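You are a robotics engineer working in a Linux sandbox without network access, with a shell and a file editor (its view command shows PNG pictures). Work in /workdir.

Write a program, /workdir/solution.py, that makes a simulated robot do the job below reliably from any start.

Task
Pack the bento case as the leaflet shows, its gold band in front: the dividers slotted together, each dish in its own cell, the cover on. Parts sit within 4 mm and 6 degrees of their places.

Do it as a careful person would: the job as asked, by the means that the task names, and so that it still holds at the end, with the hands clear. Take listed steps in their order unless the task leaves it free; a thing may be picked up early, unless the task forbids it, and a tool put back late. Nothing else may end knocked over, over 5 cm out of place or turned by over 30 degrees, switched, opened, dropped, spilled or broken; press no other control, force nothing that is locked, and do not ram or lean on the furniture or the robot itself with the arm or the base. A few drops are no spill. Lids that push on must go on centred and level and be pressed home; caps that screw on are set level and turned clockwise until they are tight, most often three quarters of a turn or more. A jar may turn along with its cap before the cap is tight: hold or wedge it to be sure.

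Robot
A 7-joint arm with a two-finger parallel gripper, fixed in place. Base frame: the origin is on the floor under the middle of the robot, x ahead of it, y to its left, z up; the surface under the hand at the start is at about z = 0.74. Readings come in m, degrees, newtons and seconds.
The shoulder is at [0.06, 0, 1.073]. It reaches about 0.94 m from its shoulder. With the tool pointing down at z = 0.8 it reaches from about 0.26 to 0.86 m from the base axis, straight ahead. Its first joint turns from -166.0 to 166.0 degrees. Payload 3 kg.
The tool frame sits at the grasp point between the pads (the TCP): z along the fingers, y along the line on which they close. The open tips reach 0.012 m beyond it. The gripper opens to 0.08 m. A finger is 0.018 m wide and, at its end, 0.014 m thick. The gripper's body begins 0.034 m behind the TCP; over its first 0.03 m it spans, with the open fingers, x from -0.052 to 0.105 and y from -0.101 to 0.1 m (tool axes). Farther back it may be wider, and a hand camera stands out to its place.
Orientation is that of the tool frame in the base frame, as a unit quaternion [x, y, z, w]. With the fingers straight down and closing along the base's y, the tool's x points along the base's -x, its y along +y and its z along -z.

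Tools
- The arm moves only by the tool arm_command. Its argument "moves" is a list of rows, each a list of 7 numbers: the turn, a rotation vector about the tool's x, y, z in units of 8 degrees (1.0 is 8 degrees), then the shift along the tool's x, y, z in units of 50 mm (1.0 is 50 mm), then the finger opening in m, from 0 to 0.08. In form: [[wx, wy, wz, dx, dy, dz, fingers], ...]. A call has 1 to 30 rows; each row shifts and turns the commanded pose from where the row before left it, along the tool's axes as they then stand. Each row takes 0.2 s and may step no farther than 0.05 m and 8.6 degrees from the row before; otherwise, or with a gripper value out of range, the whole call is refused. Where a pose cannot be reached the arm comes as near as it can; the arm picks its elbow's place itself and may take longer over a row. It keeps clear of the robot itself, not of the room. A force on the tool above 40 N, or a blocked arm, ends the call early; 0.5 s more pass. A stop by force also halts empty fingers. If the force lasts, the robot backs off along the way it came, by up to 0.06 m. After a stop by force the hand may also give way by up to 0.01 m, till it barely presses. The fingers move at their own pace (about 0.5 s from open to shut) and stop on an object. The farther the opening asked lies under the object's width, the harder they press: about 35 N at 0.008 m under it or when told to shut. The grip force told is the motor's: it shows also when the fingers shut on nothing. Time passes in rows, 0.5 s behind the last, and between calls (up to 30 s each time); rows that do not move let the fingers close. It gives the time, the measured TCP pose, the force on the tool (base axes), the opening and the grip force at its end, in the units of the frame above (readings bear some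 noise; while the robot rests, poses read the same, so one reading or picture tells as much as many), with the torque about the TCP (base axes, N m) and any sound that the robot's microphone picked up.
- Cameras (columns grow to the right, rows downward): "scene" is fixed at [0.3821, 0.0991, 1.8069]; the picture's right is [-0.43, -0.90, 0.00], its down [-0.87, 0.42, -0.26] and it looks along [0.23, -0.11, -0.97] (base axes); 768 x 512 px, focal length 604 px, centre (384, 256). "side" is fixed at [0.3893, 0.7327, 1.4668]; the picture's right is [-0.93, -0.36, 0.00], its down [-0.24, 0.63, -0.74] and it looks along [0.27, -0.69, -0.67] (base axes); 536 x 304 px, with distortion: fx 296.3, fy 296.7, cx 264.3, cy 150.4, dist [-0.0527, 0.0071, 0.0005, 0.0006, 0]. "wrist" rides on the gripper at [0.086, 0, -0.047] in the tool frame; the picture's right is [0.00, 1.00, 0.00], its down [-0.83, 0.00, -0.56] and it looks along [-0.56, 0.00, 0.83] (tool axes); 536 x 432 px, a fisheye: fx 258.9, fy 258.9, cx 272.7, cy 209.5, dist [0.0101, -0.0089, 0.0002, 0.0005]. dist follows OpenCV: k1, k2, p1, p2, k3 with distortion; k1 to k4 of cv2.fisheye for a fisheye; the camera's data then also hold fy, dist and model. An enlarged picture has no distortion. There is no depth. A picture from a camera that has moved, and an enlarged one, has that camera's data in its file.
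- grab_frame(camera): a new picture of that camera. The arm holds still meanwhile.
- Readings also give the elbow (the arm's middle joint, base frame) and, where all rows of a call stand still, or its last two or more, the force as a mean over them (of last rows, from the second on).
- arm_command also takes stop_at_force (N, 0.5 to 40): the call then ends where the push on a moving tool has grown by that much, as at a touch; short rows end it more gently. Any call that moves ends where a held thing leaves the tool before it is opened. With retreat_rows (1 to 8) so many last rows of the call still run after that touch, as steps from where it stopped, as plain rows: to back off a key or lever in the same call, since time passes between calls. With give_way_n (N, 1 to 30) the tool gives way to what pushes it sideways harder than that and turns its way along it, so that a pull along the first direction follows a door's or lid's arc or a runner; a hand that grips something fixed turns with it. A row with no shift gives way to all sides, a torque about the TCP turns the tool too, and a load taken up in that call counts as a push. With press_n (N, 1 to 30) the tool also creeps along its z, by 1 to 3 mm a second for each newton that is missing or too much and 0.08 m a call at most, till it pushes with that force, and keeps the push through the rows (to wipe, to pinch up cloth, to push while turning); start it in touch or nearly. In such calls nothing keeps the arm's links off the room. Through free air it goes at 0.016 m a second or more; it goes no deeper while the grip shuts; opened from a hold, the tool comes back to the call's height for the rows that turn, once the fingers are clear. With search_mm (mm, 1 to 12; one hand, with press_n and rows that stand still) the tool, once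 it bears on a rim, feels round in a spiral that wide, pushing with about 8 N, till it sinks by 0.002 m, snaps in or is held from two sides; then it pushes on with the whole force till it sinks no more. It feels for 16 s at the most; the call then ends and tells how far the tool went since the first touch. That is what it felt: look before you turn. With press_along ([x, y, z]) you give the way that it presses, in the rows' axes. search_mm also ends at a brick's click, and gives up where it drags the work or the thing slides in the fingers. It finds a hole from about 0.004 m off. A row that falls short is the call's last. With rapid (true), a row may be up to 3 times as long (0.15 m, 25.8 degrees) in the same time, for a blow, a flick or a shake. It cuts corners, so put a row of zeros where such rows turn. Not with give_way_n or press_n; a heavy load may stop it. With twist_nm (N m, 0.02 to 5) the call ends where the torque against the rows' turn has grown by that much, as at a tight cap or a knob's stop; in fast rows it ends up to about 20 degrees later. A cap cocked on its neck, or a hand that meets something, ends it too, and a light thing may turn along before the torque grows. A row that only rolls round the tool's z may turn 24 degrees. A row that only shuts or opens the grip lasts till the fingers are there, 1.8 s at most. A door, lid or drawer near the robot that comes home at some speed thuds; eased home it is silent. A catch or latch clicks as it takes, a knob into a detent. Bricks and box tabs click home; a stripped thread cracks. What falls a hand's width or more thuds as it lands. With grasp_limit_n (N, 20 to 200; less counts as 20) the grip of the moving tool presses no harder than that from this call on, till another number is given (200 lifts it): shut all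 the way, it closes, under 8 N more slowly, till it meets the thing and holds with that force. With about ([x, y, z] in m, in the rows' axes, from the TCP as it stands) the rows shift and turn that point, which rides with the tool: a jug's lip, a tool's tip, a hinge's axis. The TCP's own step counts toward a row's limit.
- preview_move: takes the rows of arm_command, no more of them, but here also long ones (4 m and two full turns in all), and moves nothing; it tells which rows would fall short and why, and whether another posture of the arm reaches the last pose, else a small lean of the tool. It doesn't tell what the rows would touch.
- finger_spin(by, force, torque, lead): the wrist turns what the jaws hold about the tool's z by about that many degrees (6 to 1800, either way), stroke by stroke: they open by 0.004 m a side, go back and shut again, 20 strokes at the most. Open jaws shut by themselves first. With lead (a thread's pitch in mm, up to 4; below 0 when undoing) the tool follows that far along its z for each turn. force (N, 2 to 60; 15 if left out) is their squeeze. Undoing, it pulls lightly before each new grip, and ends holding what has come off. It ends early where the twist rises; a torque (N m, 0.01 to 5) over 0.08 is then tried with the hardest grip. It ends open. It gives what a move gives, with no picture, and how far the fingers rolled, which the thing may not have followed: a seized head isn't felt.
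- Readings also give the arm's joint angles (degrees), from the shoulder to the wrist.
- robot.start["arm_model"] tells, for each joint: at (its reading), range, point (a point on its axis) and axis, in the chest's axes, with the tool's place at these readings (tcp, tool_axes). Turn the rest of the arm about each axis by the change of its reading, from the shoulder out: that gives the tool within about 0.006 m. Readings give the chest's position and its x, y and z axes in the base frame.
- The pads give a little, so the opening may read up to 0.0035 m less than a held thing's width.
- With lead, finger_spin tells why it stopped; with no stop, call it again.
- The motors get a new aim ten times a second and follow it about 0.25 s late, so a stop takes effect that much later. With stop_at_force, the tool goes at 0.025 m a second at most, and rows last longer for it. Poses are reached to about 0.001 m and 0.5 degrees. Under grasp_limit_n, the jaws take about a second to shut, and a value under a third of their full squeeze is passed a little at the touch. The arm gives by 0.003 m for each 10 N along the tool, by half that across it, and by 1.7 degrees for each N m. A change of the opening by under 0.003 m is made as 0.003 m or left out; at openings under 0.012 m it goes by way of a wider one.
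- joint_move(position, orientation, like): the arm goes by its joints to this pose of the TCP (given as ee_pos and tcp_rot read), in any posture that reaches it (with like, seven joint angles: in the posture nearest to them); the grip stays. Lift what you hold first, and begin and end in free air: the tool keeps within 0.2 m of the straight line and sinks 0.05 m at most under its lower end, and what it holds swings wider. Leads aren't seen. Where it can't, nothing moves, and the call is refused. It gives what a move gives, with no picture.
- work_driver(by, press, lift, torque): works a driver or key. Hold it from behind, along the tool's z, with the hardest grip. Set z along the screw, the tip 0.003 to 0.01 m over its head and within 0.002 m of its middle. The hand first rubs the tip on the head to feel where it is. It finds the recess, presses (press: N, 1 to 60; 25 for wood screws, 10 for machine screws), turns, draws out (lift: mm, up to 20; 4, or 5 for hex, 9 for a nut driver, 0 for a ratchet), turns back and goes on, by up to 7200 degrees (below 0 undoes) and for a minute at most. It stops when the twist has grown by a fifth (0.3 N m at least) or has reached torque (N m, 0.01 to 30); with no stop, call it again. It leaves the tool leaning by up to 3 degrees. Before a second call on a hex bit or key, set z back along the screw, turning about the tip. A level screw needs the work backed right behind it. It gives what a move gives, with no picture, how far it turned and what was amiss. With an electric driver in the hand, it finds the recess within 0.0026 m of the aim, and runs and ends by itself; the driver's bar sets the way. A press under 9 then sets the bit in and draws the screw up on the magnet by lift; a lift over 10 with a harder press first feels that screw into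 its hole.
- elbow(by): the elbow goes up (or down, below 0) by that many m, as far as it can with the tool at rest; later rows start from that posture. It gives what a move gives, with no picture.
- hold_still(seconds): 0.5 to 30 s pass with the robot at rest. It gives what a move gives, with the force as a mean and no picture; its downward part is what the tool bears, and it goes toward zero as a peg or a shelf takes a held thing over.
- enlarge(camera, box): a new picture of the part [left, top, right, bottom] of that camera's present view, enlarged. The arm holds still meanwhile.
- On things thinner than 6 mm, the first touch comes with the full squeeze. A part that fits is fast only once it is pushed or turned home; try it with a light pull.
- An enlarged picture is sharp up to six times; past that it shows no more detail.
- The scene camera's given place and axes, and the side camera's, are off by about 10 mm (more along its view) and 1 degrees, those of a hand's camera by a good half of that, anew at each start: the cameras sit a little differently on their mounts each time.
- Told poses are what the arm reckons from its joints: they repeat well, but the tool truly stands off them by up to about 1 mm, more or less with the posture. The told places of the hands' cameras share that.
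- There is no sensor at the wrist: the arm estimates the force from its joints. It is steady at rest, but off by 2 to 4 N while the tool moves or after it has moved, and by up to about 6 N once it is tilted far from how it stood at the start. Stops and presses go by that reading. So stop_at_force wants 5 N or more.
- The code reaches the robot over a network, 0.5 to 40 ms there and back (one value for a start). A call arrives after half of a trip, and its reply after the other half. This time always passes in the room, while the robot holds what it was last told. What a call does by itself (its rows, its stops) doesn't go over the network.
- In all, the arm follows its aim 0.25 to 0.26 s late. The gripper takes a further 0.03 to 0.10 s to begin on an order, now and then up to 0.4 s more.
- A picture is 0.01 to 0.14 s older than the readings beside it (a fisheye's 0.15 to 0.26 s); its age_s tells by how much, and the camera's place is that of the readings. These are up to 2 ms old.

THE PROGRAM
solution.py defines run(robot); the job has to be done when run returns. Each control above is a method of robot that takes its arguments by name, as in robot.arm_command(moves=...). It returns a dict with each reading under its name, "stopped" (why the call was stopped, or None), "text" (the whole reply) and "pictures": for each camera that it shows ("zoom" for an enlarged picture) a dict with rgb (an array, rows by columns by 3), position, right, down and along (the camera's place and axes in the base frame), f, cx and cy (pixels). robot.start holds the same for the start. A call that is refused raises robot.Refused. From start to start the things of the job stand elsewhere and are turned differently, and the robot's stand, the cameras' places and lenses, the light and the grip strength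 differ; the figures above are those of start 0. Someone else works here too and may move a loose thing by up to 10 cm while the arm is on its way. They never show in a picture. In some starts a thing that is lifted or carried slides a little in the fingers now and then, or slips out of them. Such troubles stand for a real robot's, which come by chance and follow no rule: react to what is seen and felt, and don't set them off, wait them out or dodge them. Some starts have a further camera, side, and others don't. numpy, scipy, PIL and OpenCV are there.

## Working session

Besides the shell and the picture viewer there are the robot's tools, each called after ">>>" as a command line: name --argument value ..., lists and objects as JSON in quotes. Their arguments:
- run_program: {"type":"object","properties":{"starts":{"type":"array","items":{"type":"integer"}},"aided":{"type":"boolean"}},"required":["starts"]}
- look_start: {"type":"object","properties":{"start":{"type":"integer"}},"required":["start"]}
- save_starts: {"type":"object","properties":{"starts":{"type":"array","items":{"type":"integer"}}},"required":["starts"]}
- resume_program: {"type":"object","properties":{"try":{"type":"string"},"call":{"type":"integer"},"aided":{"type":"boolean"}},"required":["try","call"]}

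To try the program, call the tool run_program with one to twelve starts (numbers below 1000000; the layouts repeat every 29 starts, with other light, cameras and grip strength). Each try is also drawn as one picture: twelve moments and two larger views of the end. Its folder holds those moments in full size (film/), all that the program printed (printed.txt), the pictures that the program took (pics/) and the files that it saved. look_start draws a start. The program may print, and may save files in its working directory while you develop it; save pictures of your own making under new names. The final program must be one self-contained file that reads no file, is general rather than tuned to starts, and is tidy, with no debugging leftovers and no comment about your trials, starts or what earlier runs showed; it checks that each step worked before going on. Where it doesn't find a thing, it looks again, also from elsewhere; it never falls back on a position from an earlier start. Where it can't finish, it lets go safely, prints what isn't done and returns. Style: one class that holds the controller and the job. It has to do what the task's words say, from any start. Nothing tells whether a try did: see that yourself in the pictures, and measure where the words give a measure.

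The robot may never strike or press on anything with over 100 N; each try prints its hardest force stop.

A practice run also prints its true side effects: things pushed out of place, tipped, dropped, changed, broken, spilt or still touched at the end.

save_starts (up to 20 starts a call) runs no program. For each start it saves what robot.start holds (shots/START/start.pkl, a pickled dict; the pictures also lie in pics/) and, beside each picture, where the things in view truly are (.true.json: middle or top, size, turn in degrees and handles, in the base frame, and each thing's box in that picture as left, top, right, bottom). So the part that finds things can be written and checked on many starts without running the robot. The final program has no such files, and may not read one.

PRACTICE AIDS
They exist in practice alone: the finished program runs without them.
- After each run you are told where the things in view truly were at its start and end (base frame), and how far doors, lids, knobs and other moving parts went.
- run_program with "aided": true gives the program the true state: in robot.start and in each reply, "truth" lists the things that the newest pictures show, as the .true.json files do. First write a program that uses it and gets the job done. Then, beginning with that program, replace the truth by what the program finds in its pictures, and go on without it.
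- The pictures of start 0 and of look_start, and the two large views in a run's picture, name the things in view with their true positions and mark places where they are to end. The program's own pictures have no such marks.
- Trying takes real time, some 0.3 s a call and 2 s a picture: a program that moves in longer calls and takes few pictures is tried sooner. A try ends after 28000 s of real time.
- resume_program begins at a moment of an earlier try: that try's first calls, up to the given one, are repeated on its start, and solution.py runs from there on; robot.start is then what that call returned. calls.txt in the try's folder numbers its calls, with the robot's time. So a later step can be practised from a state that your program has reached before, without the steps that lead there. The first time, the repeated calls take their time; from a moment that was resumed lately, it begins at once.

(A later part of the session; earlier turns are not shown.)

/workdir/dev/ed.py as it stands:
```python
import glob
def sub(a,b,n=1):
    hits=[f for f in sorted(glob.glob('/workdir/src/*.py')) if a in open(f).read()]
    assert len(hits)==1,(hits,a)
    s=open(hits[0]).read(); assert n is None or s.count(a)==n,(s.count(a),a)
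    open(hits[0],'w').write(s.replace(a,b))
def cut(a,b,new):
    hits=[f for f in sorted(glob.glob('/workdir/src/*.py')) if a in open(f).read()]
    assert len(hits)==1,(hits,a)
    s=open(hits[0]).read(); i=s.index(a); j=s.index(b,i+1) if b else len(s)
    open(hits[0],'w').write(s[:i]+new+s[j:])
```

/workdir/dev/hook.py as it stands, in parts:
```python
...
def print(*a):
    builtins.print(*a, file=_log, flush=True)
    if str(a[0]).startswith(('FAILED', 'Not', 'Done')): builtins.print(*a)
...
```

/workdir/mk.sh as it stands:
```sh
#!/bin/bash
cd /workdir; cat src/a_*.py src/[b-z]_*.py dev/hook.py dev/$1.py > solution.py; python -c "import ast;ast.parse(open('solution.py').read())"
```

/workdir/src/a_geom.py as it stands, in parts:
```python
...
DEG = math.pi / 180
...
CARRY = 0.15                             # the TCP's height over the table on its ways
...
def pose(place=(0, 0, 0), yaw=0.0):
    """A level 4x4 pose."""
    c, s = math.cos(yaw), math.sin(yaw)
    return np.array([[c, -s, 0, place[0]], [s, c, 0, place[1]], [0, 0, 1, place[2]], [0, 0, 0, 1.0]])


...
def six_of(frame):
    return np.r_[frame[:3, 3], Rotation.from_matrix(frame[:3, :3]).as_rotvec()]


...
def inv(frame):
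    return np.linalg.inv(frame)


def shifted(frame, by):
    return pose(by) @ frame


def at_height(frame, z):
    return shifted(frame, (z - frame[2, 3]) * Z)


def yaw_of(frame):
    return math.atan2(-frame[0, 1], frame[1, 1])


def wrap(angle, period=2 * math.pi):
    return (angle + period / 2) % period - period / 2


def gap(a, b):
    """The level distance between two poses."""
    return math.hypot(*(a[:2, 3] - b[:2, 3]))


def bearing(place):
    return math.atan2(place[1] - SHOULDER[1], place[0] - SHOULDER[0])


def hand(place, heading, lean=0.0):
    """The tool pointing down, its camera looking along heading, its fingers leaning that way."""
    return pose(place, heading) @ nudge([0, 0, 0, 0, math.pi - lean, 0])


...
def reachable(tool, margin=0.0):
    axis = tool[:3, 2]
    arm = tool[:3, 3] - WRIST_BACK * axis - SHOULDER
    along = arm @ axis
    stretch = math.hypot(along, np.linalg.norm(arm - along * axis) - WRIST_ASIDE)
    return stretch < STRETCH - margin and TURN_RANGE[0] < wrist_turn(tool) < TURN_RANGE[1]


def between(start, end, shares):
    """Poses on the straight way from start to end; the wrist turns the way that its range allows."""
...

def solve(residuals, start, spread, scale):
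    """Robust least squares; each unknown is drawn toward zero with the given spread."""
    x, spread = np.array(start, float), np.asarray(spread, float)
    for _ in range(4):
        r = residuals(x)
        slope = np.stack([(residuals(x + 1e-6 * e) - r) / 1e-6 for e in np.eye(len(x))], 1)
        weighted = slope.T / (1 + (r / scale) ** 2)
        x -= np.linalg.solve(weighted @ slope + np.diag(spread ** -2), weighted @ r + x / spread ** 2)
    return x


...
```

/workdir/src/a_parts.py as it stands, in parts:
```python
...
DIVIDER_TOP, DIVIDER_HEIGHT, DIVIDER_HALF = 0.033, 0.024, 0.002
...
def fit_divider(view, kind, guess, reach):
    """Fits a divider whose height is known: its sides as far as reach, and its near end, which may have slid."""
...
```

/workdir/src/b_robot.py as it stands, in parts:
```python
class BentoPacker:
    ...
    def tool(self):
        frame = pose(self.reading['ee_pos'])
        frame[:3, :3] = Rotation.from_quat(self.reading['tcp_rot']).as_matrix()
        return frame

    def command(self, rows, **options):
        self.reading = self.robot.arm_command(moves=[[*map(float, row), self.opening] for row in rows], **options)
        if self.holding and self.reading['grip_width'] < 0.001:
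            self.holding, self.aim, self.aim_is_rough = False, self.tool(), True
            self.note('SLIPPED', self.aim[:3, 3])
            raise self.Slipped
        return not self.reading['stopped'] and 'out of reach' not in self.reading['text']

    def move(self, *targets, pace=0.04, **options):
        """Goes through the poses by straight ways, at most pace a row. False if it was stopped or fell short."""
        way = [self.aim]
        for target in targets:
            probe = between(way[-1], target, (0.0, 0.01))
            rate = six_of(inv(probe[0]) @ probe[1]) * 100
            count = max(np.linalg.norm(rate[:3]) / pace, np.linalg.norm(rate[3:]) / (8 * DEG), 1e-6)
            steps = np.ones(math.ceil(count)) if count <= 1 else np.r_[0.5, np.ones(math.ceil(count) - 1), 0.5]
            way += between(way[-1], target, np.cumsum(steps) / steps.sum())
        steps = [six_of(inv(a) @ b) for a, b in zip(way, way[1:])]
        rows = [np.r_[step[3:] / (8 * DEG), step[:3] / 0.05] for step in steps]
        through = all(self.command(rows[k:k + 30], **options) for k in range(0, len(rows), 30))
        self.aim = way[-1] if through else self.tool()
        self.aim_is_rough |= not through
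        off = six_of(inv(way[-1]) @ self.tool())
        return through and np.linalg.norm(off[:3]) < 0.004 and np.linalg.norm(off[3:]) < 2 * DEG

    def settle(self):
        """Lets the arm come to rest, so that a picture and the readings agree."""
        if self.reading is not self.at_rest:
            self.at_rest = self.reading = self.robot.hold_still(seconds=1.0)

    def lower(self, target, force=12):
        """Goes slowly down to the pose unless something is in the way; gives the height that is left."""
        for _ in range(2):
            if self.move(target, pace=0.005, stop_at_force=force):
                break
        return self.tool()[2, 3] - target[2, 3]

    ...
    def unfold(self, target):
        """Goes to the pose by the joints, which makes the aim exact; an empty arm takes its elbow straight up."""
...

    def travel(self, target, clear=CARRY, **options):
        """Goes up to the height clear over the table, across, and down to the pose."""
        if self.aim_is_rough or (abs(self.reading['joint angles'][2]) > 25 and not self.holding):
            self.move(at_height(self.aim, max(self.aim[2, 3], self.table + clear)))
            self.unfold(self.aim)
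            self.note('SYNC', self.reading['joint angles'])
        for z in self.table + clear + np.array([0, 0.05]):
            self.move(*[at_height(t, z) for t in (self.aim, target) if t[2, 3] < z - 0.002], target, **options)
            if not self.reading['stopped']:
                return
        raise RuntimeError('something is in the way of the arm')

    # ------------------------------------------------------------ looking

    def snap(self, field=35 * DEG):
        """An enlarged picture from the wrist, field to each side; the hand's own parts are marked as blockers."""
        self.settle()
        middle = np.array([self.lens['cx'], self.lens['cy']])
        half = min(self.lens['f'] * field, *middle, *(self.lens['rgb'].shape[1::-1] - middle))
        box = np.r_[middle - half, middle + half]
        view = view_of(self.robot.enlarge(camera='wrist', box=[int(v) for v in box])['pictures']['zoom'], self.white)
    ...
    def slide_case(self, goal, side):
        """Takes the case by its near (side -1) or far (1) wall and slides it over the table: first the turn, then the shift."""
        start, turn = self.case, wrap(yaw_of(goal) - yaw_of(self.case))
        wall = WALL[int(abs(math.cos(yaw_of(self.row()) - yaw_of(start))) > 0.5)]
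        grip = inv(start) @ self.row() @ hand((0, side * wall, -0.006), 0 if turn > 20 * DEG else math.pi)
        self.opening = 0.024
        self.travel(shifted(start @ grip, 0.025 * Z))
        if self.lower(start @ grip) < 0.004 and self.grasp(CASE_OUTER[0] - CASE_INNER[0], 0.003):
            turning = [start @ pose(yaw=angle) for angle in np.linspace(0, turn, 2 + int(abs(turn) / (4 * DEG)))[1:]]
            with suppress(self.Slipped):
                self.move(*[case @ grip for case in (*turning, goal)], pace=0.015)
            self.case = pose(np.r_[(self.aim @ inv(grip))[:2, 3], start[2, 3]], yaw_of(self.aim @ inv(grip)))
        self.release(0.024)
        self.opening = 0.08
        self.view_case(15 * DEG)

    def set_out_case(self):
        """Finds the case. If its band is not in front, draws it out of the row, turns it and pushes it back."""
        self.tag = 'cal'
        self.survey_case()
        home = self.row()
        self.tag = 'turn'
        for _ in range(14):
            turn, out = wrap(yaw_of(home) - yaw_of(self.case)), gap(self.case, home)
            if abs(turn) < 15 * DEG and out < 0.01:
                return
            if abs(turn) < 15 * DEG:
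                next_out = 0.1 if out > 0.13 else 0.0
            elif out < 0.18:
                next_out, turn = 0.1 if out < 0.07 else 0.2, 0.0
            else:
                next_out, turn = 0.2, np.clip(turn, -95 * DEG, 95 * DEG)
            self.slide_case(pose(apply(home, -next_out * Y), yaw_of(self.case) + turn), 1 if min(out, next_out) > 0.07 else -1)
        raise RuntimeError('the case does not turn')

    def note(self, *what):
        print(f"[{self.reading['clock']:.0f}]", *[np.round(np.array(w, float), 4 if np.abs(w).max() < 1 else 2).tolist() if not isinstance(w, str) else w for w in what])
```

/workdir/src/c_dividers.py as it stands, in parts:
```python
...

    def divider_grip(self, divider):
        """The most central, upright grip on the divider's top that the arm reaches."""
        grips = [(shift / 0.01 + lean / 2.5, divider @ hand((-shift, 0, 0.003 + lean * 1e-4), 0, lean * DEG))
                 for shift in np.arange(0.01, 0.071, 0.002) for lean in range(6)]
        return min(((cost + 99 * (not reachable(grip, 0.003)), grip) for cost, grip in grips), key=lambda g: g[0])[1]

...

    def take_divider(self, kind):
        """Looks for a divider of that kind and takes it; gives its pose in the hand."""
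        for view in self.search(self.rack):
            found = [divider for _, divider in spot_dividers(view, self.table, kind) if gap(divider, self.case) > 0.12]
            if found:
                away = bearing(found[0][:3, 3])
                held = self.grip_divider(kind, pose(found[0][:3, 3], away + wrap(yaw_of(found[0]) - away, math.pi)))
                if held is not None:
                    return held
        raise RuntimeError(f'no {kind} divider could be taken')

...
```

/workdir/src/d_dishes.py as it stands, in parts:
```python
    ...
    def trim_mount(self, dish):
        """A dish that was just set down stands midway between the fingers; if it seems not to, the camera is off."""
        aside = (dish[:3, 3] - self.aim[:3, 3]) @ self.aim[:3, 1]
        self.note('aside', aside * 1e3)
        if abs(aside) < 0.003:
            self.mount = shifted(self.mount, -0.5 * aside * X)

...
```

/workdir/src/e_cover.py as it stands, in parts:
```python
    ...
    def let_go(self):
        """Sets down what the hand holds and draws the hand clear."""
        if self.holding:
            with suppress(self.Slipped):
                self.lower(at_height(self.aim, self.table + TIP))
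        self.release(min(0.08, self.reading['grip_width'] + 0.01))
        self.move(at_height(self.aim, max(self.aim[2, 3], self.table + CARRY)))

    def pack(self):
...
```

```bash
cd /workdir/dev; cat > e.py <<'E'
from ed import *
sub("hand((0, side * wall, -0.006), 0 if turn","hand((0, side * wall, 0.003), 0 if turn")
sub('''            turn, out = wrap(yaw_of(home) - yaw_of(self.case)), gap(self.case, home)
''','''            turn = wrap(yaw_of(home) - yaw_of(self.case) + 45 * DEG) - 45 * DEG   # a half turn goes clockwise, away from the cover
            out = gap(self.case, home)
''')
cut("    def divider_grip(self, divider):","    def take_divider",'''    def divider_grip(self, divider, least=0.01):
        """The most central, upright grip on the divider's top that the arm reaches, at least so far from its middle."""
        grips = [(shift / 0.01 + lean / 2.5, divider @ hand((-shift, 0, 0.003 + lean * 1e-4), 0, lean * DEG))
                 for shift in np.arange(least, 0.071, 0.002) for lean in range(6)]
        return min(((cost + 99 * (not reachable(grip, 0.003)), grip) for cost, grip in grips), key=lambda g: g[0])[1]

    def grip_divider(self, kind, divider):
        """Takes a divider by its middle and gives its pose in the hand, or None.

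        If the middle is out of reach or the hand is barred there, it is first drawn nearer along its rack.
        """
        barred = False
        for _ in range(4):
            self.opening = 0.013
            self.travel(shifted(self.divider_grip(divider), 0.045 * Z), clear=CARRY if gap(self.aim, divider) > 0.08 else 0.08)
            divider = fit_divider(self.snap(42 * DEG), kind, divider, 1.0)
            if divider is None:
                return None
            self.rack = divider[:3, 3]
            grip = self.divider_grip(divider, 0.056 if barred else 0.01)
            self.note('divider', divider[:3, 3], (six_of(inv(divider) @ grip) * 1e3)[0], math.asin(grip[2, 0]) / DEG)
            self.move(shifted(grip, 0.035 * Z))
            barred = self.lower(grip) > 0.004
            if barred:
                self.release(0.013)
                continue
            self.settle()
            held = inv(self.tool()) @ divider
            if not self.grasp(2 * DIVIDER_HALF, 0.0022):
                self.release(0.013)
                return None
            too_far = -inv(held)[0, 3] - 0.01
            if too_far < 0.005:
                self.move(shifted(grip, 0.02 * Z), pace=0.01)
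                return held
            drawn = divider @ pose(-(too_far + 0.004) * X)
            self.move(*[shifted(d @ inv(divider) @ grip, up * Z) for d, up in ((divider, 0.002), (drawn, 0.002), (drawn, 0))], pace=0.008)
            self.release(0.013)
            divider = drawn
        return None

''')
E
python e.py; cat > x1.py <<'E'
class Exp(Rec):
    n = 0
    var = -1
    def trim_mount(self, dish):
        print('VAR', self.var, round((dish[:3, 3] - self.aim[:3, 3]) @ self.aim[:3, 1] * 1e3, 1), round((dish[:3, 3] - self.aim[:3, 3]) @ self.aim[:3, 0] * 1e3, 1))
    def grasp(self, width, slack):
        self.var = -1
        if width > 0.04:
            Exp.n += 1; self.var = (Exp.n + int(self.case[0, 3] * 1e4)) % 4
            if self.var == 2:
                self.opening = 0.0
                self.command([np.zeros(6)] * 6, grasp_limit_n=20)
        return super().grasp(width, slack)
    def release(self, opening):
        if self.holding and self.var == 1:
            self.holding = False
            self.opening = 0.043; self.command([np.zeros(6)] * 3); print('staged', self.reading['grip_width'], self.reading['finger_force'])
            self.opening = 0.047; self.command([np.zeros(6)] * 2); print('staged', self.reading['grip_width'], self.reading['finger_force'])
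        if self.holding and self.var == 3:
            self.move(shifted(self.aim, 0.002 * Z))
        super().release(opening)
        if self.var == 2: self.command([np.zeros(6)], grasp_limit_n=200)
def run(robot):
    b = Exp(robot)
    b.pack()
E
cd ..; ./mk.sh x1; grep -h " divider \[" runs/03[01]_*/log.txt | awk '{print $(NF-1)}' | sort -n | uniq -c | head -8
```

```text
     41 -180.0
      1 -60.0
      1 -40.0
      1 -18.0
     89 -10.0
      1 89.0
     41 90.0
      3 101.0
```

>>> run_program --starts '[132,125,133,134]' --aided true

```text
start 132: the program ran to its end; ended at 627 s after 438 calls; force stops 0; side effects: none; picture: runs/032_start132/film.png
truly, at the start (base frame, m): bento case middle [0.622, -0.019, 0.756], turned 86.0 degrees; long green divider middle [0.61, 0.394, 0.761], turned 8.0 degrees; short pale divider middle [0.602, 0.447, 0.761], turned 8.0 degrees; long green divider middle [0.614, 0.367, 0.761], turned 8.0 degrees; short pale divider middle [0.606, 0.421, 0.761], turned 8.0 degrees; clear cover middle [0.634, 0.235, 0.79], turned -82.0 degrees; blue omelette dish middle [0.613, -0.364, 0.764], turned -89.0 degrees; yellow black bean dish middle [0.684, -0.206, 0.764], turned -89.0 degrees; green radish dish middle [0.538, -0.287, 0.764], turned -89.0 degrees; teal carrot dish middle [0.687, -0.362, 0.764], turned -89.0 degrees; purple knotweed dish middle [0.536, -0.209, 0.764], turned -89.0 degrees; white pork dish middle [0.686, -0.284, 0.764], turned -89.0 degrees; pink soy bean dish middle [0.539, -0.365, 0.764], turned -89.0 degrees; brown rice dish middle [0.61, -0.208, 0.764], turned -89.0 degrees; orange plum dish middle [0.612, -0.286, 0.764], turned -89.0 degrees; square steel tray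 middle [0.612, -0.286, 0.75], turned -89.0 degrees
truly, at the end (base frame, m): bento case middle [0.628, -0.023, 0.756], turned -94.0 degrees; long green divider middle [0.6, -0.021, 0.76], turned 86.0 degrees; short pale divider middle [0.626, -0.053, 0.76], turned -4.0 degrees; long green divider middle [0.656, -0.025, 0.76], turned 86.0 degrees; short pale divider middle [0.631, 0.008, 0.76], turned -4.0 degrees; clear cover middle [0.628, -0.022, 0.789], turned -94.0 degrees; blue omelette dish middle [0.689, 0.035, 0.77], turned -95.0 degrees; yellow black bean dish middle [0.685, -0.027, 0.77], turned -94.0 degrees; green radish dish middle [0.682, -0.087, 0.77], turned -93.0 degrees; teal carrot dish middle [0.634, 0.039, 0.77], turned -94.0 degrees; purple knotweed dish middle [0.629, -0.023, 0.77], turned -95.0 degrees; white pork dish middle [0.624, -0.084, 0.77], turned -95.0 degrees; pink soy bean dish middle [0.577, 0.042, 0.77], turned -95.0 degrees; brown rice dish middle [0.573, -0.018, 0.77], turned -93.0 degrees; orange plum dish middle [0.568, -0.08, 0.77], turned -94.0 degrees; bento leaflet middle [0.886, 0.024, 0.873], turned -93.0 degrees
Done: the bento case is packed.

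start 125: the program ran to its end; ended at 509 s after 366 calls; force stops 0; side effects: none; picture: runs/032_start125/film.png
truly, at the start (base frame, m): bento case middle [0.611, -0.117, 0.756], turned -87.0 degrees; long green divider middle [0.615, 0.293, 0.761], turned -4.0 degrees; short pale divider middle [0.619, 0.347, 0.761], turned -4.0 degrees; long green divider middle [0.613, 0.266, 0.761], turned -4.0 degrees; short pale divider middle [0.617, 0.32, 0.761], turned -4.0 degrees; clear cover middle [0.605, 0.133, 0.79], turned -94.0 degrees; blue omelette dish middle [0.625, -0.458, 0.764], turned -90.0 degrees; yellow black bean dish middle [0.699, -0.302, 0.764], turned -90.0 degrees; green radish dish middle [0.551, -0.38, 0.764], turned -90.0 degrees; teal carrot dish middle [0.699, -0.458, 0.764], turned -90.0 degrees; purple knotweed dish middle [0.551, -0.302, 0.764], turned -90.0 degrees; white pork dish middle [0.699, -0.38, 0.764], turned -90.0 degrees; pink soy bean dish middle [0.551, -0.458, 0.764], turned -90.0 degrees; brown rice dish middle [0.625, -0.302, 0.764], turned -90.0 degrees; orange plum dish middle [0.625, -0.38, 0.764], turned -90.0 degrees; bento leaflet middle [0.868, -0.121, 0.873], turned -89.0 degrees
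truly, at the end (base frame, m): bento case middle [0.612, -0.121, 0.756], turned -86.0 degrees; long green divider middle [0.584, -0.123, 0.76], turned 94.0 degrees; short pale divider middle [0.614, -0.152, 0.76], turned 4.0 degrees; long green divider middle [0.64, -0.12, 0.76], turned 94.0 degrees; short pale divider middle [0.61, -0.09, 0.76], turned 4.0 degrees; clear cover middle [0.612, -0.122, 0.789], turned -86.0 degrees; blue omelette dish middle [0.665, -0.058, 0.77], turned -86.0 degrees; yellow black bean dish middle [0.668, -0.119, 0.77], turned -85.0 degrees; green radish dish middle [0.673, -0.18, 0.77], turned -85.0 degrees; teal carrot dish middle [0.608, -0.061, 0.77], turned -86.0 degrees; purple knotweed dish middle [0.612, -0.122, 0.77], turned -86.0 degrees; white pork dish middle [0.616, -0.184, 0.77], turned -86.0 degrees; pink soy bean dish middle [0.551, -0.065, 0.77], turned -87.0 degrees; brown rice dish middle [0.556, -0.127, 0.77], turned -85.0 degrees; orange plum dish middle [0.56, -0.188, 0.77], turned -86.0 degrees; bento leaflet middle [0.868, -0.121, 0.873], turned -89.0 degrees
Done: the bento case is packed.

start 133: the program ran to its end; ended at 540 s after 389 calls; force stops 0; side effects: none; picture: runs/032_start133/film.png
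truly, at the start (base frame, m): bento case middle [0.538, 0.445, 0.756], turned -46.0 degrees; long green divider middle [0.256, 0.755, 0.761], turned 37.0 degrees; short pale divider middle [0.223, 0.797, 0.761], turned 37.0 degrees; long green divider middle [0.273, 0.733, 0.761], turned 37.0 degrees; short pale divider middle [0.24, 0.776, 0.761], turned 37.0 degrees; clear cover middle [0.354, 0.627, 0.79], turned -53.0 degrees; blue omelette dish middle [0.787, 0.194, 0.764], turned -52.0 degrees; yellow black bean dish middle [0.748, 0.362, 0.764], turned -52.0 degrees; green radish dish middle [0.68, 0.21, 0.764], turned -52.0 degrees; teal carrot dish middle [0.845, 0.24, 0.764], turned -52.0 degrees; purple knotweed dish middle [0.632, 0.271, 0.764], turned -52.0 degrees; white pork dish middle [0.797, 0.301, 0.764], turned -52.0 degrees; pink soy bean dish middle [0.729, 0.148, 0.764], turned -52.0 degrees; brown rice dish middle [0.69, 0.317, 0.764], turned -52.0 degrees; orange plum dish middle [0.738, 0.255, 0.764], turned -52.0 degrees; divider board middle [0.314, 0.678, 0.749], turned -53.0 degrees
truly, at the end (base frame, m): bento case middle [0.543, 0.444, 0.756], turned -45.0 degrees; long green divider middle [0.524, 0.425, 0.76], turned 135.0 degrees; short pale divider middle [0.565, 0.424, 0.76], turned 45.0 degrees; long green divider middle [0.564, 0.465, 0.76], turned 135.0 degrees; short pale divider middle [0.522, 0.467, 0.76], turned 45.0 degrees; clear cover middle [0.544, 0.444, 0.789], turned -45.0 degrees; blue omelette dish middle [0.541, 0.527, 0.77], turned -46.0 degrees; yellow black bean dish middle [0.584, 0.484, 0.77], turned -46.0 degrees; green radish dish middle [0.627, 0.44, 0.77], turned -46.0 degrees; teal carrot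 dish middle [0.502, 0.487, 0.77], turned -44.0 degrees; purple knotweed dish middle [0.544, 0.443, 0.77], turned -45.0 degrees; white pork dish middle [0.587, 0.4, 0.77], turned -46.0 degrees; pink soy bean dish middle [0.461, 0.448, 0.77], turned -45.0 degrees; brown rice dish middle [0.505, 0.404, 0.77], turned -45.0 degrees; orange plum dish middle [0.547, 0.36, 0.77], turned -45.0 degrees; bento leaflet middle [0.724, 0.684, 0.873], turned -39.0 degrees
Done: the bento case is packed.

start 134: the program ran to its end; ended at 492 s after 350 calls; force stops 0; side effects: none; picture: runs/032_start134/film.png
truly, at the start (base frame, m): bento case middle [0.631, -0.014, 0.756], turned -92.0 degrees; long green divider middle [0.697, 0.401, 0.761], turned -8.0 degrees; short pale divider middle [0.705, 0.454, 0.761], turned -8.0 degrees; long green divider middle [0.693, 0.374, 0.761], turned -8.0 degrees; short pale divider middle [0.701, 0.428, 0.761], turned -8.0 degrees; clear cover middle [0.674, 0.242, 0.79], turned -98.0 degrees; blue omelette dish middle [0.663, -0.373, 0.764], turned -95.0 degrees; yellow black bean dish middle [0.749, -0.224, 0.764], turned -95.0 degrees; green radish dish middle [0.595, -0.289, 0.764], turned -95.0 degrees; teal carrot dish middle [0.736, -0.379, 0.764], turned -95.0 degrees; purple knotweed dish middle [0.602, -0.212, 0.764], turned -95.0 degrees; white pork dish middle [0.743, -0.302, 0.764], turned -95.0 degrees; pink soy bean dish middle [0.589, -0.367, 0.764], turned -95.0 degrees; brown rice dish middle [0.676, -0.218, 0.764], turned -95.0 degrees; orange plum dish middle [0.669, -0.295, 0.764], turned -95.0 degrees; divider board middle [0.683, 0.306, 0.749], turned -98.0 degrees
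truly, at the end (base frame, m): bento case middle [0.635, -0.017, 0.756], turned -92.0 degrees; long green divider middle [0.607, -0.015, 0.76], turned 88.0 degrees; short pale divider middle [0.634, -0.047, 0.76], turned -2.0 degrees; long green divider middle [0.663, -0.018, 0.76], turned 88.0 degrees; short pale divider middle [0.636, 0.015, 0.76], turned -2.0 degrees; clear cover middle [0.637, -0.016, 0.789], turned -93.0 degrees; blue omelette dish middle [0.694, 0.043, 0.77], turned -93.0 degrees; yellow black bean dish middle [0.692, -0.018, 0.77], turned -93.0 degrees; green radish dish middle [0.689, -0.08, 0.77], turned -90.0 degrees; teal carrot dish middle [0.638, 0.045, 0.77], turned -92.0 degrees; purple knotweed dish middle [0.635, -0.016, 0.77], turned -92.0 degrees; white pork dish middle [0.632, -0.077, 0.77], turned -93.0 degrees; pink soy bean dish middle [0.58, 0.045, 0.77], turned -93.0 degrees; brown rice dish middle [0.579, -0.014, 0.77], turned -90.0 degrees; orange plum dish middle [0.576, -0.075, 0.77], turned -91.0 degrees; bento leaflet middle [0.942, -0.028, 0.873], turned -90.0 degrees
Done: the bento case is packed.
```

```bash
cd /workdir; for d in runs/032_*; do echo $d; grep VAR $d/log.txt | sort -k2,2n -s | awk '{a[$2]=a[$2]" "$3} END{for(k in a) print "  ",k,a[k]}' | sort; done; grep -h staged runs/032_start125/log.txt; python dev/sm.py 032 | cut -c1-200
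```

```text
runs/032_start125
   0  -0.9 -2.7 -1.3 -0.9
   1  -1.0
   2  -1.4 -1.8 -1.1
   3  -1.5 -0.6
runs/032_start132
   0  0.5
   1  0.1
   2  0.4 2.0 0.8 0.5 0.7 1.1
   3  0.7
runs/032_start133
   0  -0.9 -0.9
   1  -0.8 -0.5 -0.9
   2  -0.6 -1.0
   3  -1.8 -0.5
runs/032_start134
   0  -0.2 -0.5 -0.2
   1  0.6
   2  0.2 -0.0 -0.2
   3  -1.9 0.7
staged 0.0462 19.1
staged 0.0472 0.0
== 032_start125 ['Done: the bento case is packed.'] t 509
  proud [-0.1, -0.2, 0.2, 0.2] seated [(0.91, -2.1), (0.91, -0.2), (0.9, -0.4), (0.87, -1.9)]
  packed [1.0, 1.2, 1.9, 1.3, 1.3, 1.3, 1.1, 1.3, 1.0] grips 10 sync 17 cover [[0.0, 1.99]] [0.5, 0.56, 0.6]
== 032_start132 ['Done: the bento case is packed.'] t 627
  proud [-0.2, 0.1, 0.1, -0.1] seated [(0.91, -0.6), (0.83, 0.2), (0.84, 0.3), (0.91, -1.1)]
  packed [0.7, 2.1, 0.9, 0.2, 0.7, 0.6, 1.0, 0.8, 1.3] grips 10 sync 23 cover [[0.0, 1.5]] [0.54, 0.57, 0.53]
== 032_start133 ['Done: the bento case is packed.'] t 540
  proud [-0.3, -0.1, -0.1, 0.3] seated [(0.91, -1.7), (1.0, -0.3), (0.88, -0.2), (0.85, -1.9)]
  packed [1.9, 0.6, 0.8, 1.3, 0.9, 0.7, 1.1, 0.4, 1.4] grips 11 sync 20 cover [[0.0, 0.8649]] [0.54, 0.51, 0.5]
        ~ 442.6 [0.8438, 0.2398, 0.8901] [-0.1, -1.4, -0.6] 0.0563 0.1 ['out of reach, approached as far as the arm can: row 7 (row 7: the arm ']
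        ~ 443.6 [0.8428, 0.2385, 0.888] [-0.4, 0.4, -1.1] 0.0563 0.0 ['out of reach, approached as far as the arm can: row 2 (row 2: the arm ']
        ~ 444.5 [0.841, 0.2382, 0.8851] [-0.9, -0.9, -1.1] 0.0563 0.1 ['out of reach, approached as far as the arm can: row 2 (row 2: the arm ']
        ~ 450.3 [0.8384, 0.2378, 0.9124] [0.8, -1.3, -0.5] 0.0563 0.0 ['out of reach, approached as far as the arm can: row 2 (row 2: the arm ']
        ~ 454.7 [0.8365, 0.2367, 0.9117] [-0.3, -0.5, -1.1] 0.0563 0.0 ['out of reach, approached as far as the arm can: row 2 (row 2: the arm ']
        ~ 455.6 [0.8347, 0.2368, 0.9066] [-0.6, -1.1, -0.1] 0.0563 0.2 ['out of reach, approached as far as the arm can: row 2 (row 2: the arm ']
        ~ 456.6 [0.8333, 0.2361, 0.9014] [-0.2, -1.9, -0.8] 0.0563 0.1 ['out of reach, approached as far as the arm can: row 2 (row 2: the arm ']
        ~ 462.0 [0.831, 0.2357, 0.9281] [-0.6, -1.0, -1.6] 0.0563 0.2 ['out of reach, approached as far as the arm can: row 2 (row 2: the arm ']
        ~ 466.9 [0.8295, 0.2359, 0.9247] [1.0, -1.8, -0.4] 0.0563 0.1 ['out of reach, approached as far as the arm can: row 2 (row 2: the arm ']
== 032_start134 ['Done: the bento case is packed.'] t 492
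  proud [2.1, -0.3, -0.2, -0.2] seated [(0.91, -1.3), (0.91, -0.0), (0.89, -0.4), (0.86, -1.9)]
  packed [0.5, 0.3, 2.2, 0.6, 0.6, 0.8, 0.6, 0.9, 0.2] grips 9 sync 14 cover [[0.0, 1.5]] [0.54, 0.58, 0.5]
```

```bash
cd /workdir; grep -n -B8 -A32 "442.6" runs/032_start133/log.txt | cut -c1-170; grep -B3 -A12 -m1 "out of reach" runs/029_start104/log.txt | cut -c1-170; cat dev/kin.py | head -50
```

```text
131-[425] set down 1.56 0.0462 [-0.2429, 0.2061, 0.0649, 0.1321, -0.1429, -0.083]
132-[430] SYNC [37.9, 30.0, -0.2, 105.4, -5.3, 40.1, 39.2]
133-[433] sight case 0.9899 [0.0981, -0.1356, -0.5165, -0.7307]
134-[433] sight white pork [0.4151, -0.4916, 0.0671]
135-VAR 2 -0.6 10.7
136-[433] PACKED white pork [0.3173, -0.3114, 0.109]
137-[440] sight teal carrot [0.13, -1.19, -0.23]
138-[440] grip teal carrot 1.0 -21.07 -12.0 0.0
139:   ~ 442.6 [0.8438, 0.2398, 0.8901] [-0.1, -1.4, -0.6] 0.0563 0.1 ['out of reach, approached as far as the arm can: row 7 (row 7: the arm ']
140-   ~ 443.6 [0.8428, 0.2385, 0.888] [-0.4, 0.4, -1.1] 0.0563 0.0 ['out of reach, approached as far as the arm can: row 2 (row 2: the arm ']
141-   ~ 444.5 [0.841, 0.2382, 0.8851] [-0.9, -0.9, -1.1] 0.0563 0.1 ['out of reach, approached as far as the arm can: row 2 (row 2: the arm ']
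142-[449] SYNC [17.9, 71.4, 2.6, 28.0, -9.8, 78.1, -106.5]
143-   ~ 450.3 [0.8384, 0.2378, 0.9124] [0.8, -1.3, -0.5] 0.0563 0.0 ['out of reach, approached as far as the arm can: row 2 (row 2: the arm ']
144-[452] sight teal carrot [-0.638, 0.0747, -0.8418]
145-[452] grip teal carrot 1.0 -21.96 -12.0 0.0
146-[454] SYNC [18.1, 70.9, 1.7, 28.8, -8.5, 78.4, -103.0]
147-   ~ 454.7 [0.8365, 0.2367, 0.9117] [-0.3, -0.5, -1.1] 0.0563 0.0 ['out of reach, approached as far as the arm can: row 2 (row 2: the arm ']
148-   ~ 455.6 [0.8347, 0.2368, 0.9066] [-0.6, -1.1, -0.1] 0.0563 0.2 ['out of reach, approached as far as the arm can: row 2 (row 2: the arm ']
149-   ~ 456.6 [0.8333, 0.2361, 0.9014] [-0.2, -1.9, -0.8] 0.0563 0.1 ['out of reach, approached as far as the arm can: row 2 (row 2: the arm ']
150-[461] SYNC [19.2, 69.3, -3.4, 28.8, -1.9, 81.4, -91.5]
151-   ~ 462.0 [0.831, 0.2357, 0.9281] [-0.6, -1.0, -1.6] 0.0563 0.2 ['out of reach, approached as far as the arm can: row 2 (row 2: the arm ']
152-[464] sight teal carrot [-0.3259, 0.2623, -0.0802]
153-[464] grip teal carrot 1.0 -22.07 -12.0 0.0
154-[466] SYNC [17.4, 69.8, 2.0, 27.9, -6.1, 82.1, -86.7]
155-   ~ 466.9 [0.8295, 0.2359, 0.9247] [1.0, -1.8, -0.4] 0.0563 0.1 ['out of reach, approached as far as the arm can: row 2 (row 2: the arm ']
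156-[477] grasp 46.2 17.2
157-[477] took [0.4685, -0.1379, 0.9648, 0.1225, -0.1434, -0.1314]
158-[480] SYNC [27.0, 59.7, -16.2, 57.0, 11.0, 53.7, 19.5]
159-[484] sight case 0.9697 [-1.42, 1.08, 0.03, 0.98]
160-   ~ 487.9 [0.5018, 0.4867, 0.79] [-0.4, -1.7, 1.0] 0.0462 16.6 ['stopped in row 8: the force on the tool changed by as much as was aske']
161-[489] set down 2.16 0.0462 [0.2302, 0.5106, 0.6649, -0.0719, 0.0031, 0.1386]
162-[494] SYNC [51.2, 28.5, -2.4, 109.3, -13.4, 34.9, 57.0]
163-[496] sight case 1.0 [0.0918, 0.1585, 0.4297, -0.2881]
164-[496] sight teal carrot [1.53, 0.16, 1.2]
165-VAR 2 -1.0 20.1
166-[496] PACKED teal carrot [1.44, -0.02, 1.22]
167-[501] sight case 0.985 [-0.43, -1.08, 0.33, 1.47]
168-[501] AMISS []
169-[506] cover seen 0.541
170-[516] cover measured 0.5129 [0.3546, 0.626, 0.8044] 128.04
171-[523] grasp 27.1 43.6
[402] PACKED white pork [0.7411, -0.8906, -0.5905]
[409] sight teal carrot [1.04, -0.93, 0.46]
[409] grip teal carrot 1.0 -21.43 -12.0 0.0
   ~ 411.8 [0.8425, 0.2389, 0.8934] [0.1, -0.4, 0.6] 0.0559 0.1 ['out of reach, approached as far as the arm can: row 7 (row 7: the arm ']
   ~ 412.7 [0.8405, 0.2376, 0.891] [-0.2, -1.5, 0.8] 0.0559 0.1 ['out of reach, approached as far as the arm can: row 2 (row 2: the arm ']
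   ~ 413.6 [0.8398, 0.238, 0.8884] [-0.3, 0.1, -0.1] 0.0559 0.0 ['out of reach, approached as far as the arm can: row 2 (row 2: the arm ']
[417] SYNC [20.2, 70.5, -5.4, 29.1, -2.1, 78.2, -103.4]
[420] sight teal carrot [-0.19, 0.12, -1.63]
[420] grip teal carrot 1.0 -23.08 -12.0 0.0
   ~ 421.1 [0.8379, 0.2364, 0.89] [0.8, -0.5, 0.7] 0.0559 0.1 ['out of reach, approached as far as the arm can: row 2 (row 2: the arm ']
   ~ 422.1 [0.8353, 0.2371, 0.8854] [1.8, -1.2, 0.5] 0.0559 0.0 ['out of reach, approached as far as the arm can: row 2 (row 2: the arm ']
   ~ 423.0 [0.8333, 0.2359, 0.8806] [1.4, -1.1, 0.0] 0.0559 0.1 ['out of reach, approached as far as the arm can: row 2 (row 2: the arm ']
[427] SYNC [18.8, 71.0, -2.4, 28.8, -2.5, 79.8, -85.4]
[429] sight teal carrot [-0.1355, -0.0907, 0.0818]
[429] grip teal carrot 1.0 -23.01 -12.0 0.0
   ~ 430.8 [0.8317, 0.2357, 0.8903] [1.6, -0.9, 0.8] 0.0559 0.1 ['out of reach, approached as far as the arm can: row 3 (row 3: the arm ']
import numpy as np, pickle, json
from scipy.spatial.transform import Rotation as Rot
from lib import down
class Kin:
    def __init__(s, start):
        m=start['arm_model']; s.at=np.radians(m['at']); s.lim=np.radians(m['range'])
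        A=np.array(start['chest axes']).T; o=np.array(start['chest position'])
        s.pt=np.array(m['point'])@A.T+o; s.ax=np.array(m['axis'])@A.T; s.ax/=np.linalg.norm(s.ax,axis=1)[:,None]
        s.tcp=A@np.array(m['tcp'])+o; s.R=A@np.array(m['tool_axes']).T
    def fk(s,q):
        R=np.eye(3); t=np.zeros(3); P=[];A=[]
        Rs=Rot.from_rotvec(s.ax*(q-s.at)[:,None]).as_matrix()
        for i in range(7):
            P.append(R@s.pt[i]+t); A.append(R@s.ax[i])
            t=t+R@(s.pt[i]-Rs[i]@s.pt[i]); R=R@Rs[i]
        p=R@s.tcp+t; P=np.array(P);A=np.array(A)
        return p,R@s.R,np.vstack([np.cross(A,p-P).T,A.T])
    def ik(s,p,R,q=None):
        az=np.arctan2(p[1],p[0]-.06)
        rest=np.array([az,.5,0,1.8,0,.9,0]); yaw=np.arctan2(-R[0,1],R[1,1]); rest[6]=az-yaw
        q=rest.copy() if q is None else q.copy()
        for it in range(100):
            p1,R1,J=s.fk(q); e=np.r_[p-p1,Rot.from_matrix(R@R1.T).as_rotvec()]
            if np.linalg.norm(e)<1e-5: break
            dq=J.T@np.linalg.solve(J@J.T+1e-4*np.eye(6),e); dq*=min(1,.2/np.abs(dq).max())
            q=np.clip(q+dq,s.lim[:,0],s.lim[:,1])
        return q,np.linalg.norm(e)
if __name__=='__main__':
    st=pickle.load(open('/workdir/shots/3/start.pkl','rb')); K=Kin(st)
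    print(K.fk(np.radians([48.2, 33.5, -14.7, 94.7, 9.9, 53.1, 30.2]))[0], '[0.6141, 0.3993, 0.9201]')
    print(K.fk(np.radians([108.3, -60.4, -105.4, 122.6, -70.6, 62.6, 42.0]))[0], '[0.6045, -0.0083, 0.8502]')
    for z in (.775,.82,.86,.9,.95):
      for off in (0,25,45):
        row=[]
        for lean in (-20,-10,0,5,10,15,20,25,30):
            lo,hi=.6,1.1
            for _ in range(10):
                m=(lo+hi)/2; q,e=K.ik(np.array([.06+m,0,z]),down(off,lean))
                if e<1e-3 and q[3]>np.radians(35): lo=m
                else: hi=m
            row.append(round(lo,3))
        print(z,off,row)
    for i in range(29):
        t=json.load(open(f'/workdir/shots/{i}/pics/000_scene.true.json'))['things']
        r=lambda x:round(float(np.hypot(x['centre'][0]-.06,x['centre'][1])),3)
        lf=[]
        for c in ('scene','wrist','side'):
            lf+=[x for x in json.load(open(f'/workdir/shots/{i}/pics/000_{c}.true.json'))['things'] if 'leaf' in x['name']]
        print(i,sorted([r(x) for x in t if 'dish' in x['name']])[-3:],sorted([r(x) for x in t if 'divider' in x['name'] and 'board' not in x['name']]),lf[:1])
```

```bash
cd /workdir/dev; cat > e.py <<'E'
from ed import *
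sub("-0.5 * aside * X","-0.25 * aside * X")
sub('''def solve(residuals''','''def within_reach(start, end):
    """The poses to go by; where the straight way would leave the arm's reach, it bends toward the shoulder."""
    middle = between(start, end, [0.5])[0]
    inward = -pose(yaw=bearing(middle[:3, 3]))[:3, 0]
    for bend in np.arange(0, 0.15, 0.02):
        way = [start, shifted(middle, bend * inward), end] if bend else [start, end]
        if all(reachable(tool) for leg in zip(way, way[1:]) for tool in between(*leg, np.linspace(0.1, 0.9, 7))):
            return way
    return [start, end]


def solve(residuals''')
cut("    def travel(self, target","    # ------------------------------------------------------------ looking",'''    def travel(self, target, clear=CARRY, **options):
        """Goes up to the height clear over the table, across, and down to the pose."""
        if self.aim_is_rough or (abs(self.reading['joint angles'][2]) > 25 and not self.holding):
            self.move(at_least(self.aim, self.table + clear))
            self.unfold(self.aim)
            self.note('SYNC', self.reading['joint angles'])
        for z in self.table + clear + np.array([0, 0.05]):
            self.move(*within_reach(at_least(self.aim, z), at_least(target, z)), target, **options)
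            if not self.reading['stopped']:
                return
        raise RuntimeError('something is in the way of the arm')

''')
sub('''def yaw_of(frame):''','''def at_least(frame, z):
    return at_height(frame, max(frame[2, 3], z))


def yaw_of(frame):''')
sub("self.move(at_height(self.aim, max(self.aim[2, 3], self.table + CARRY)))","self.move(at_least(self.aim, self.table + CARRY))")
sub('''            count = max(np.linalg.norm(rate[:3]) / pace, np.linalg.norm(rate[3:]) / (8 * DEG), 1e-6)
            steps = np.ones(math.ceil(count)) if count <= 1 else np.r_[0.5, np.ones(math.ceil(count) - 1), 0.5]
            way += between(way[-1], target, np.cumsum(steps) / steps.sum())
''','''            count = math.ceil(max(np.linalg.norm(rate[:3]) / pace, np.linalg.norm(rate[3:]) / (8 * DEG)) - 1e-3)
            shares = np.r_[np.arange(0.5, count) / count, 1] if count > 1 else np.ones(count)
            way += between(way[-1], target, shares)
''')
E
python e.py; cd ..; ./mk.sh full
```

```text
(no output)
```

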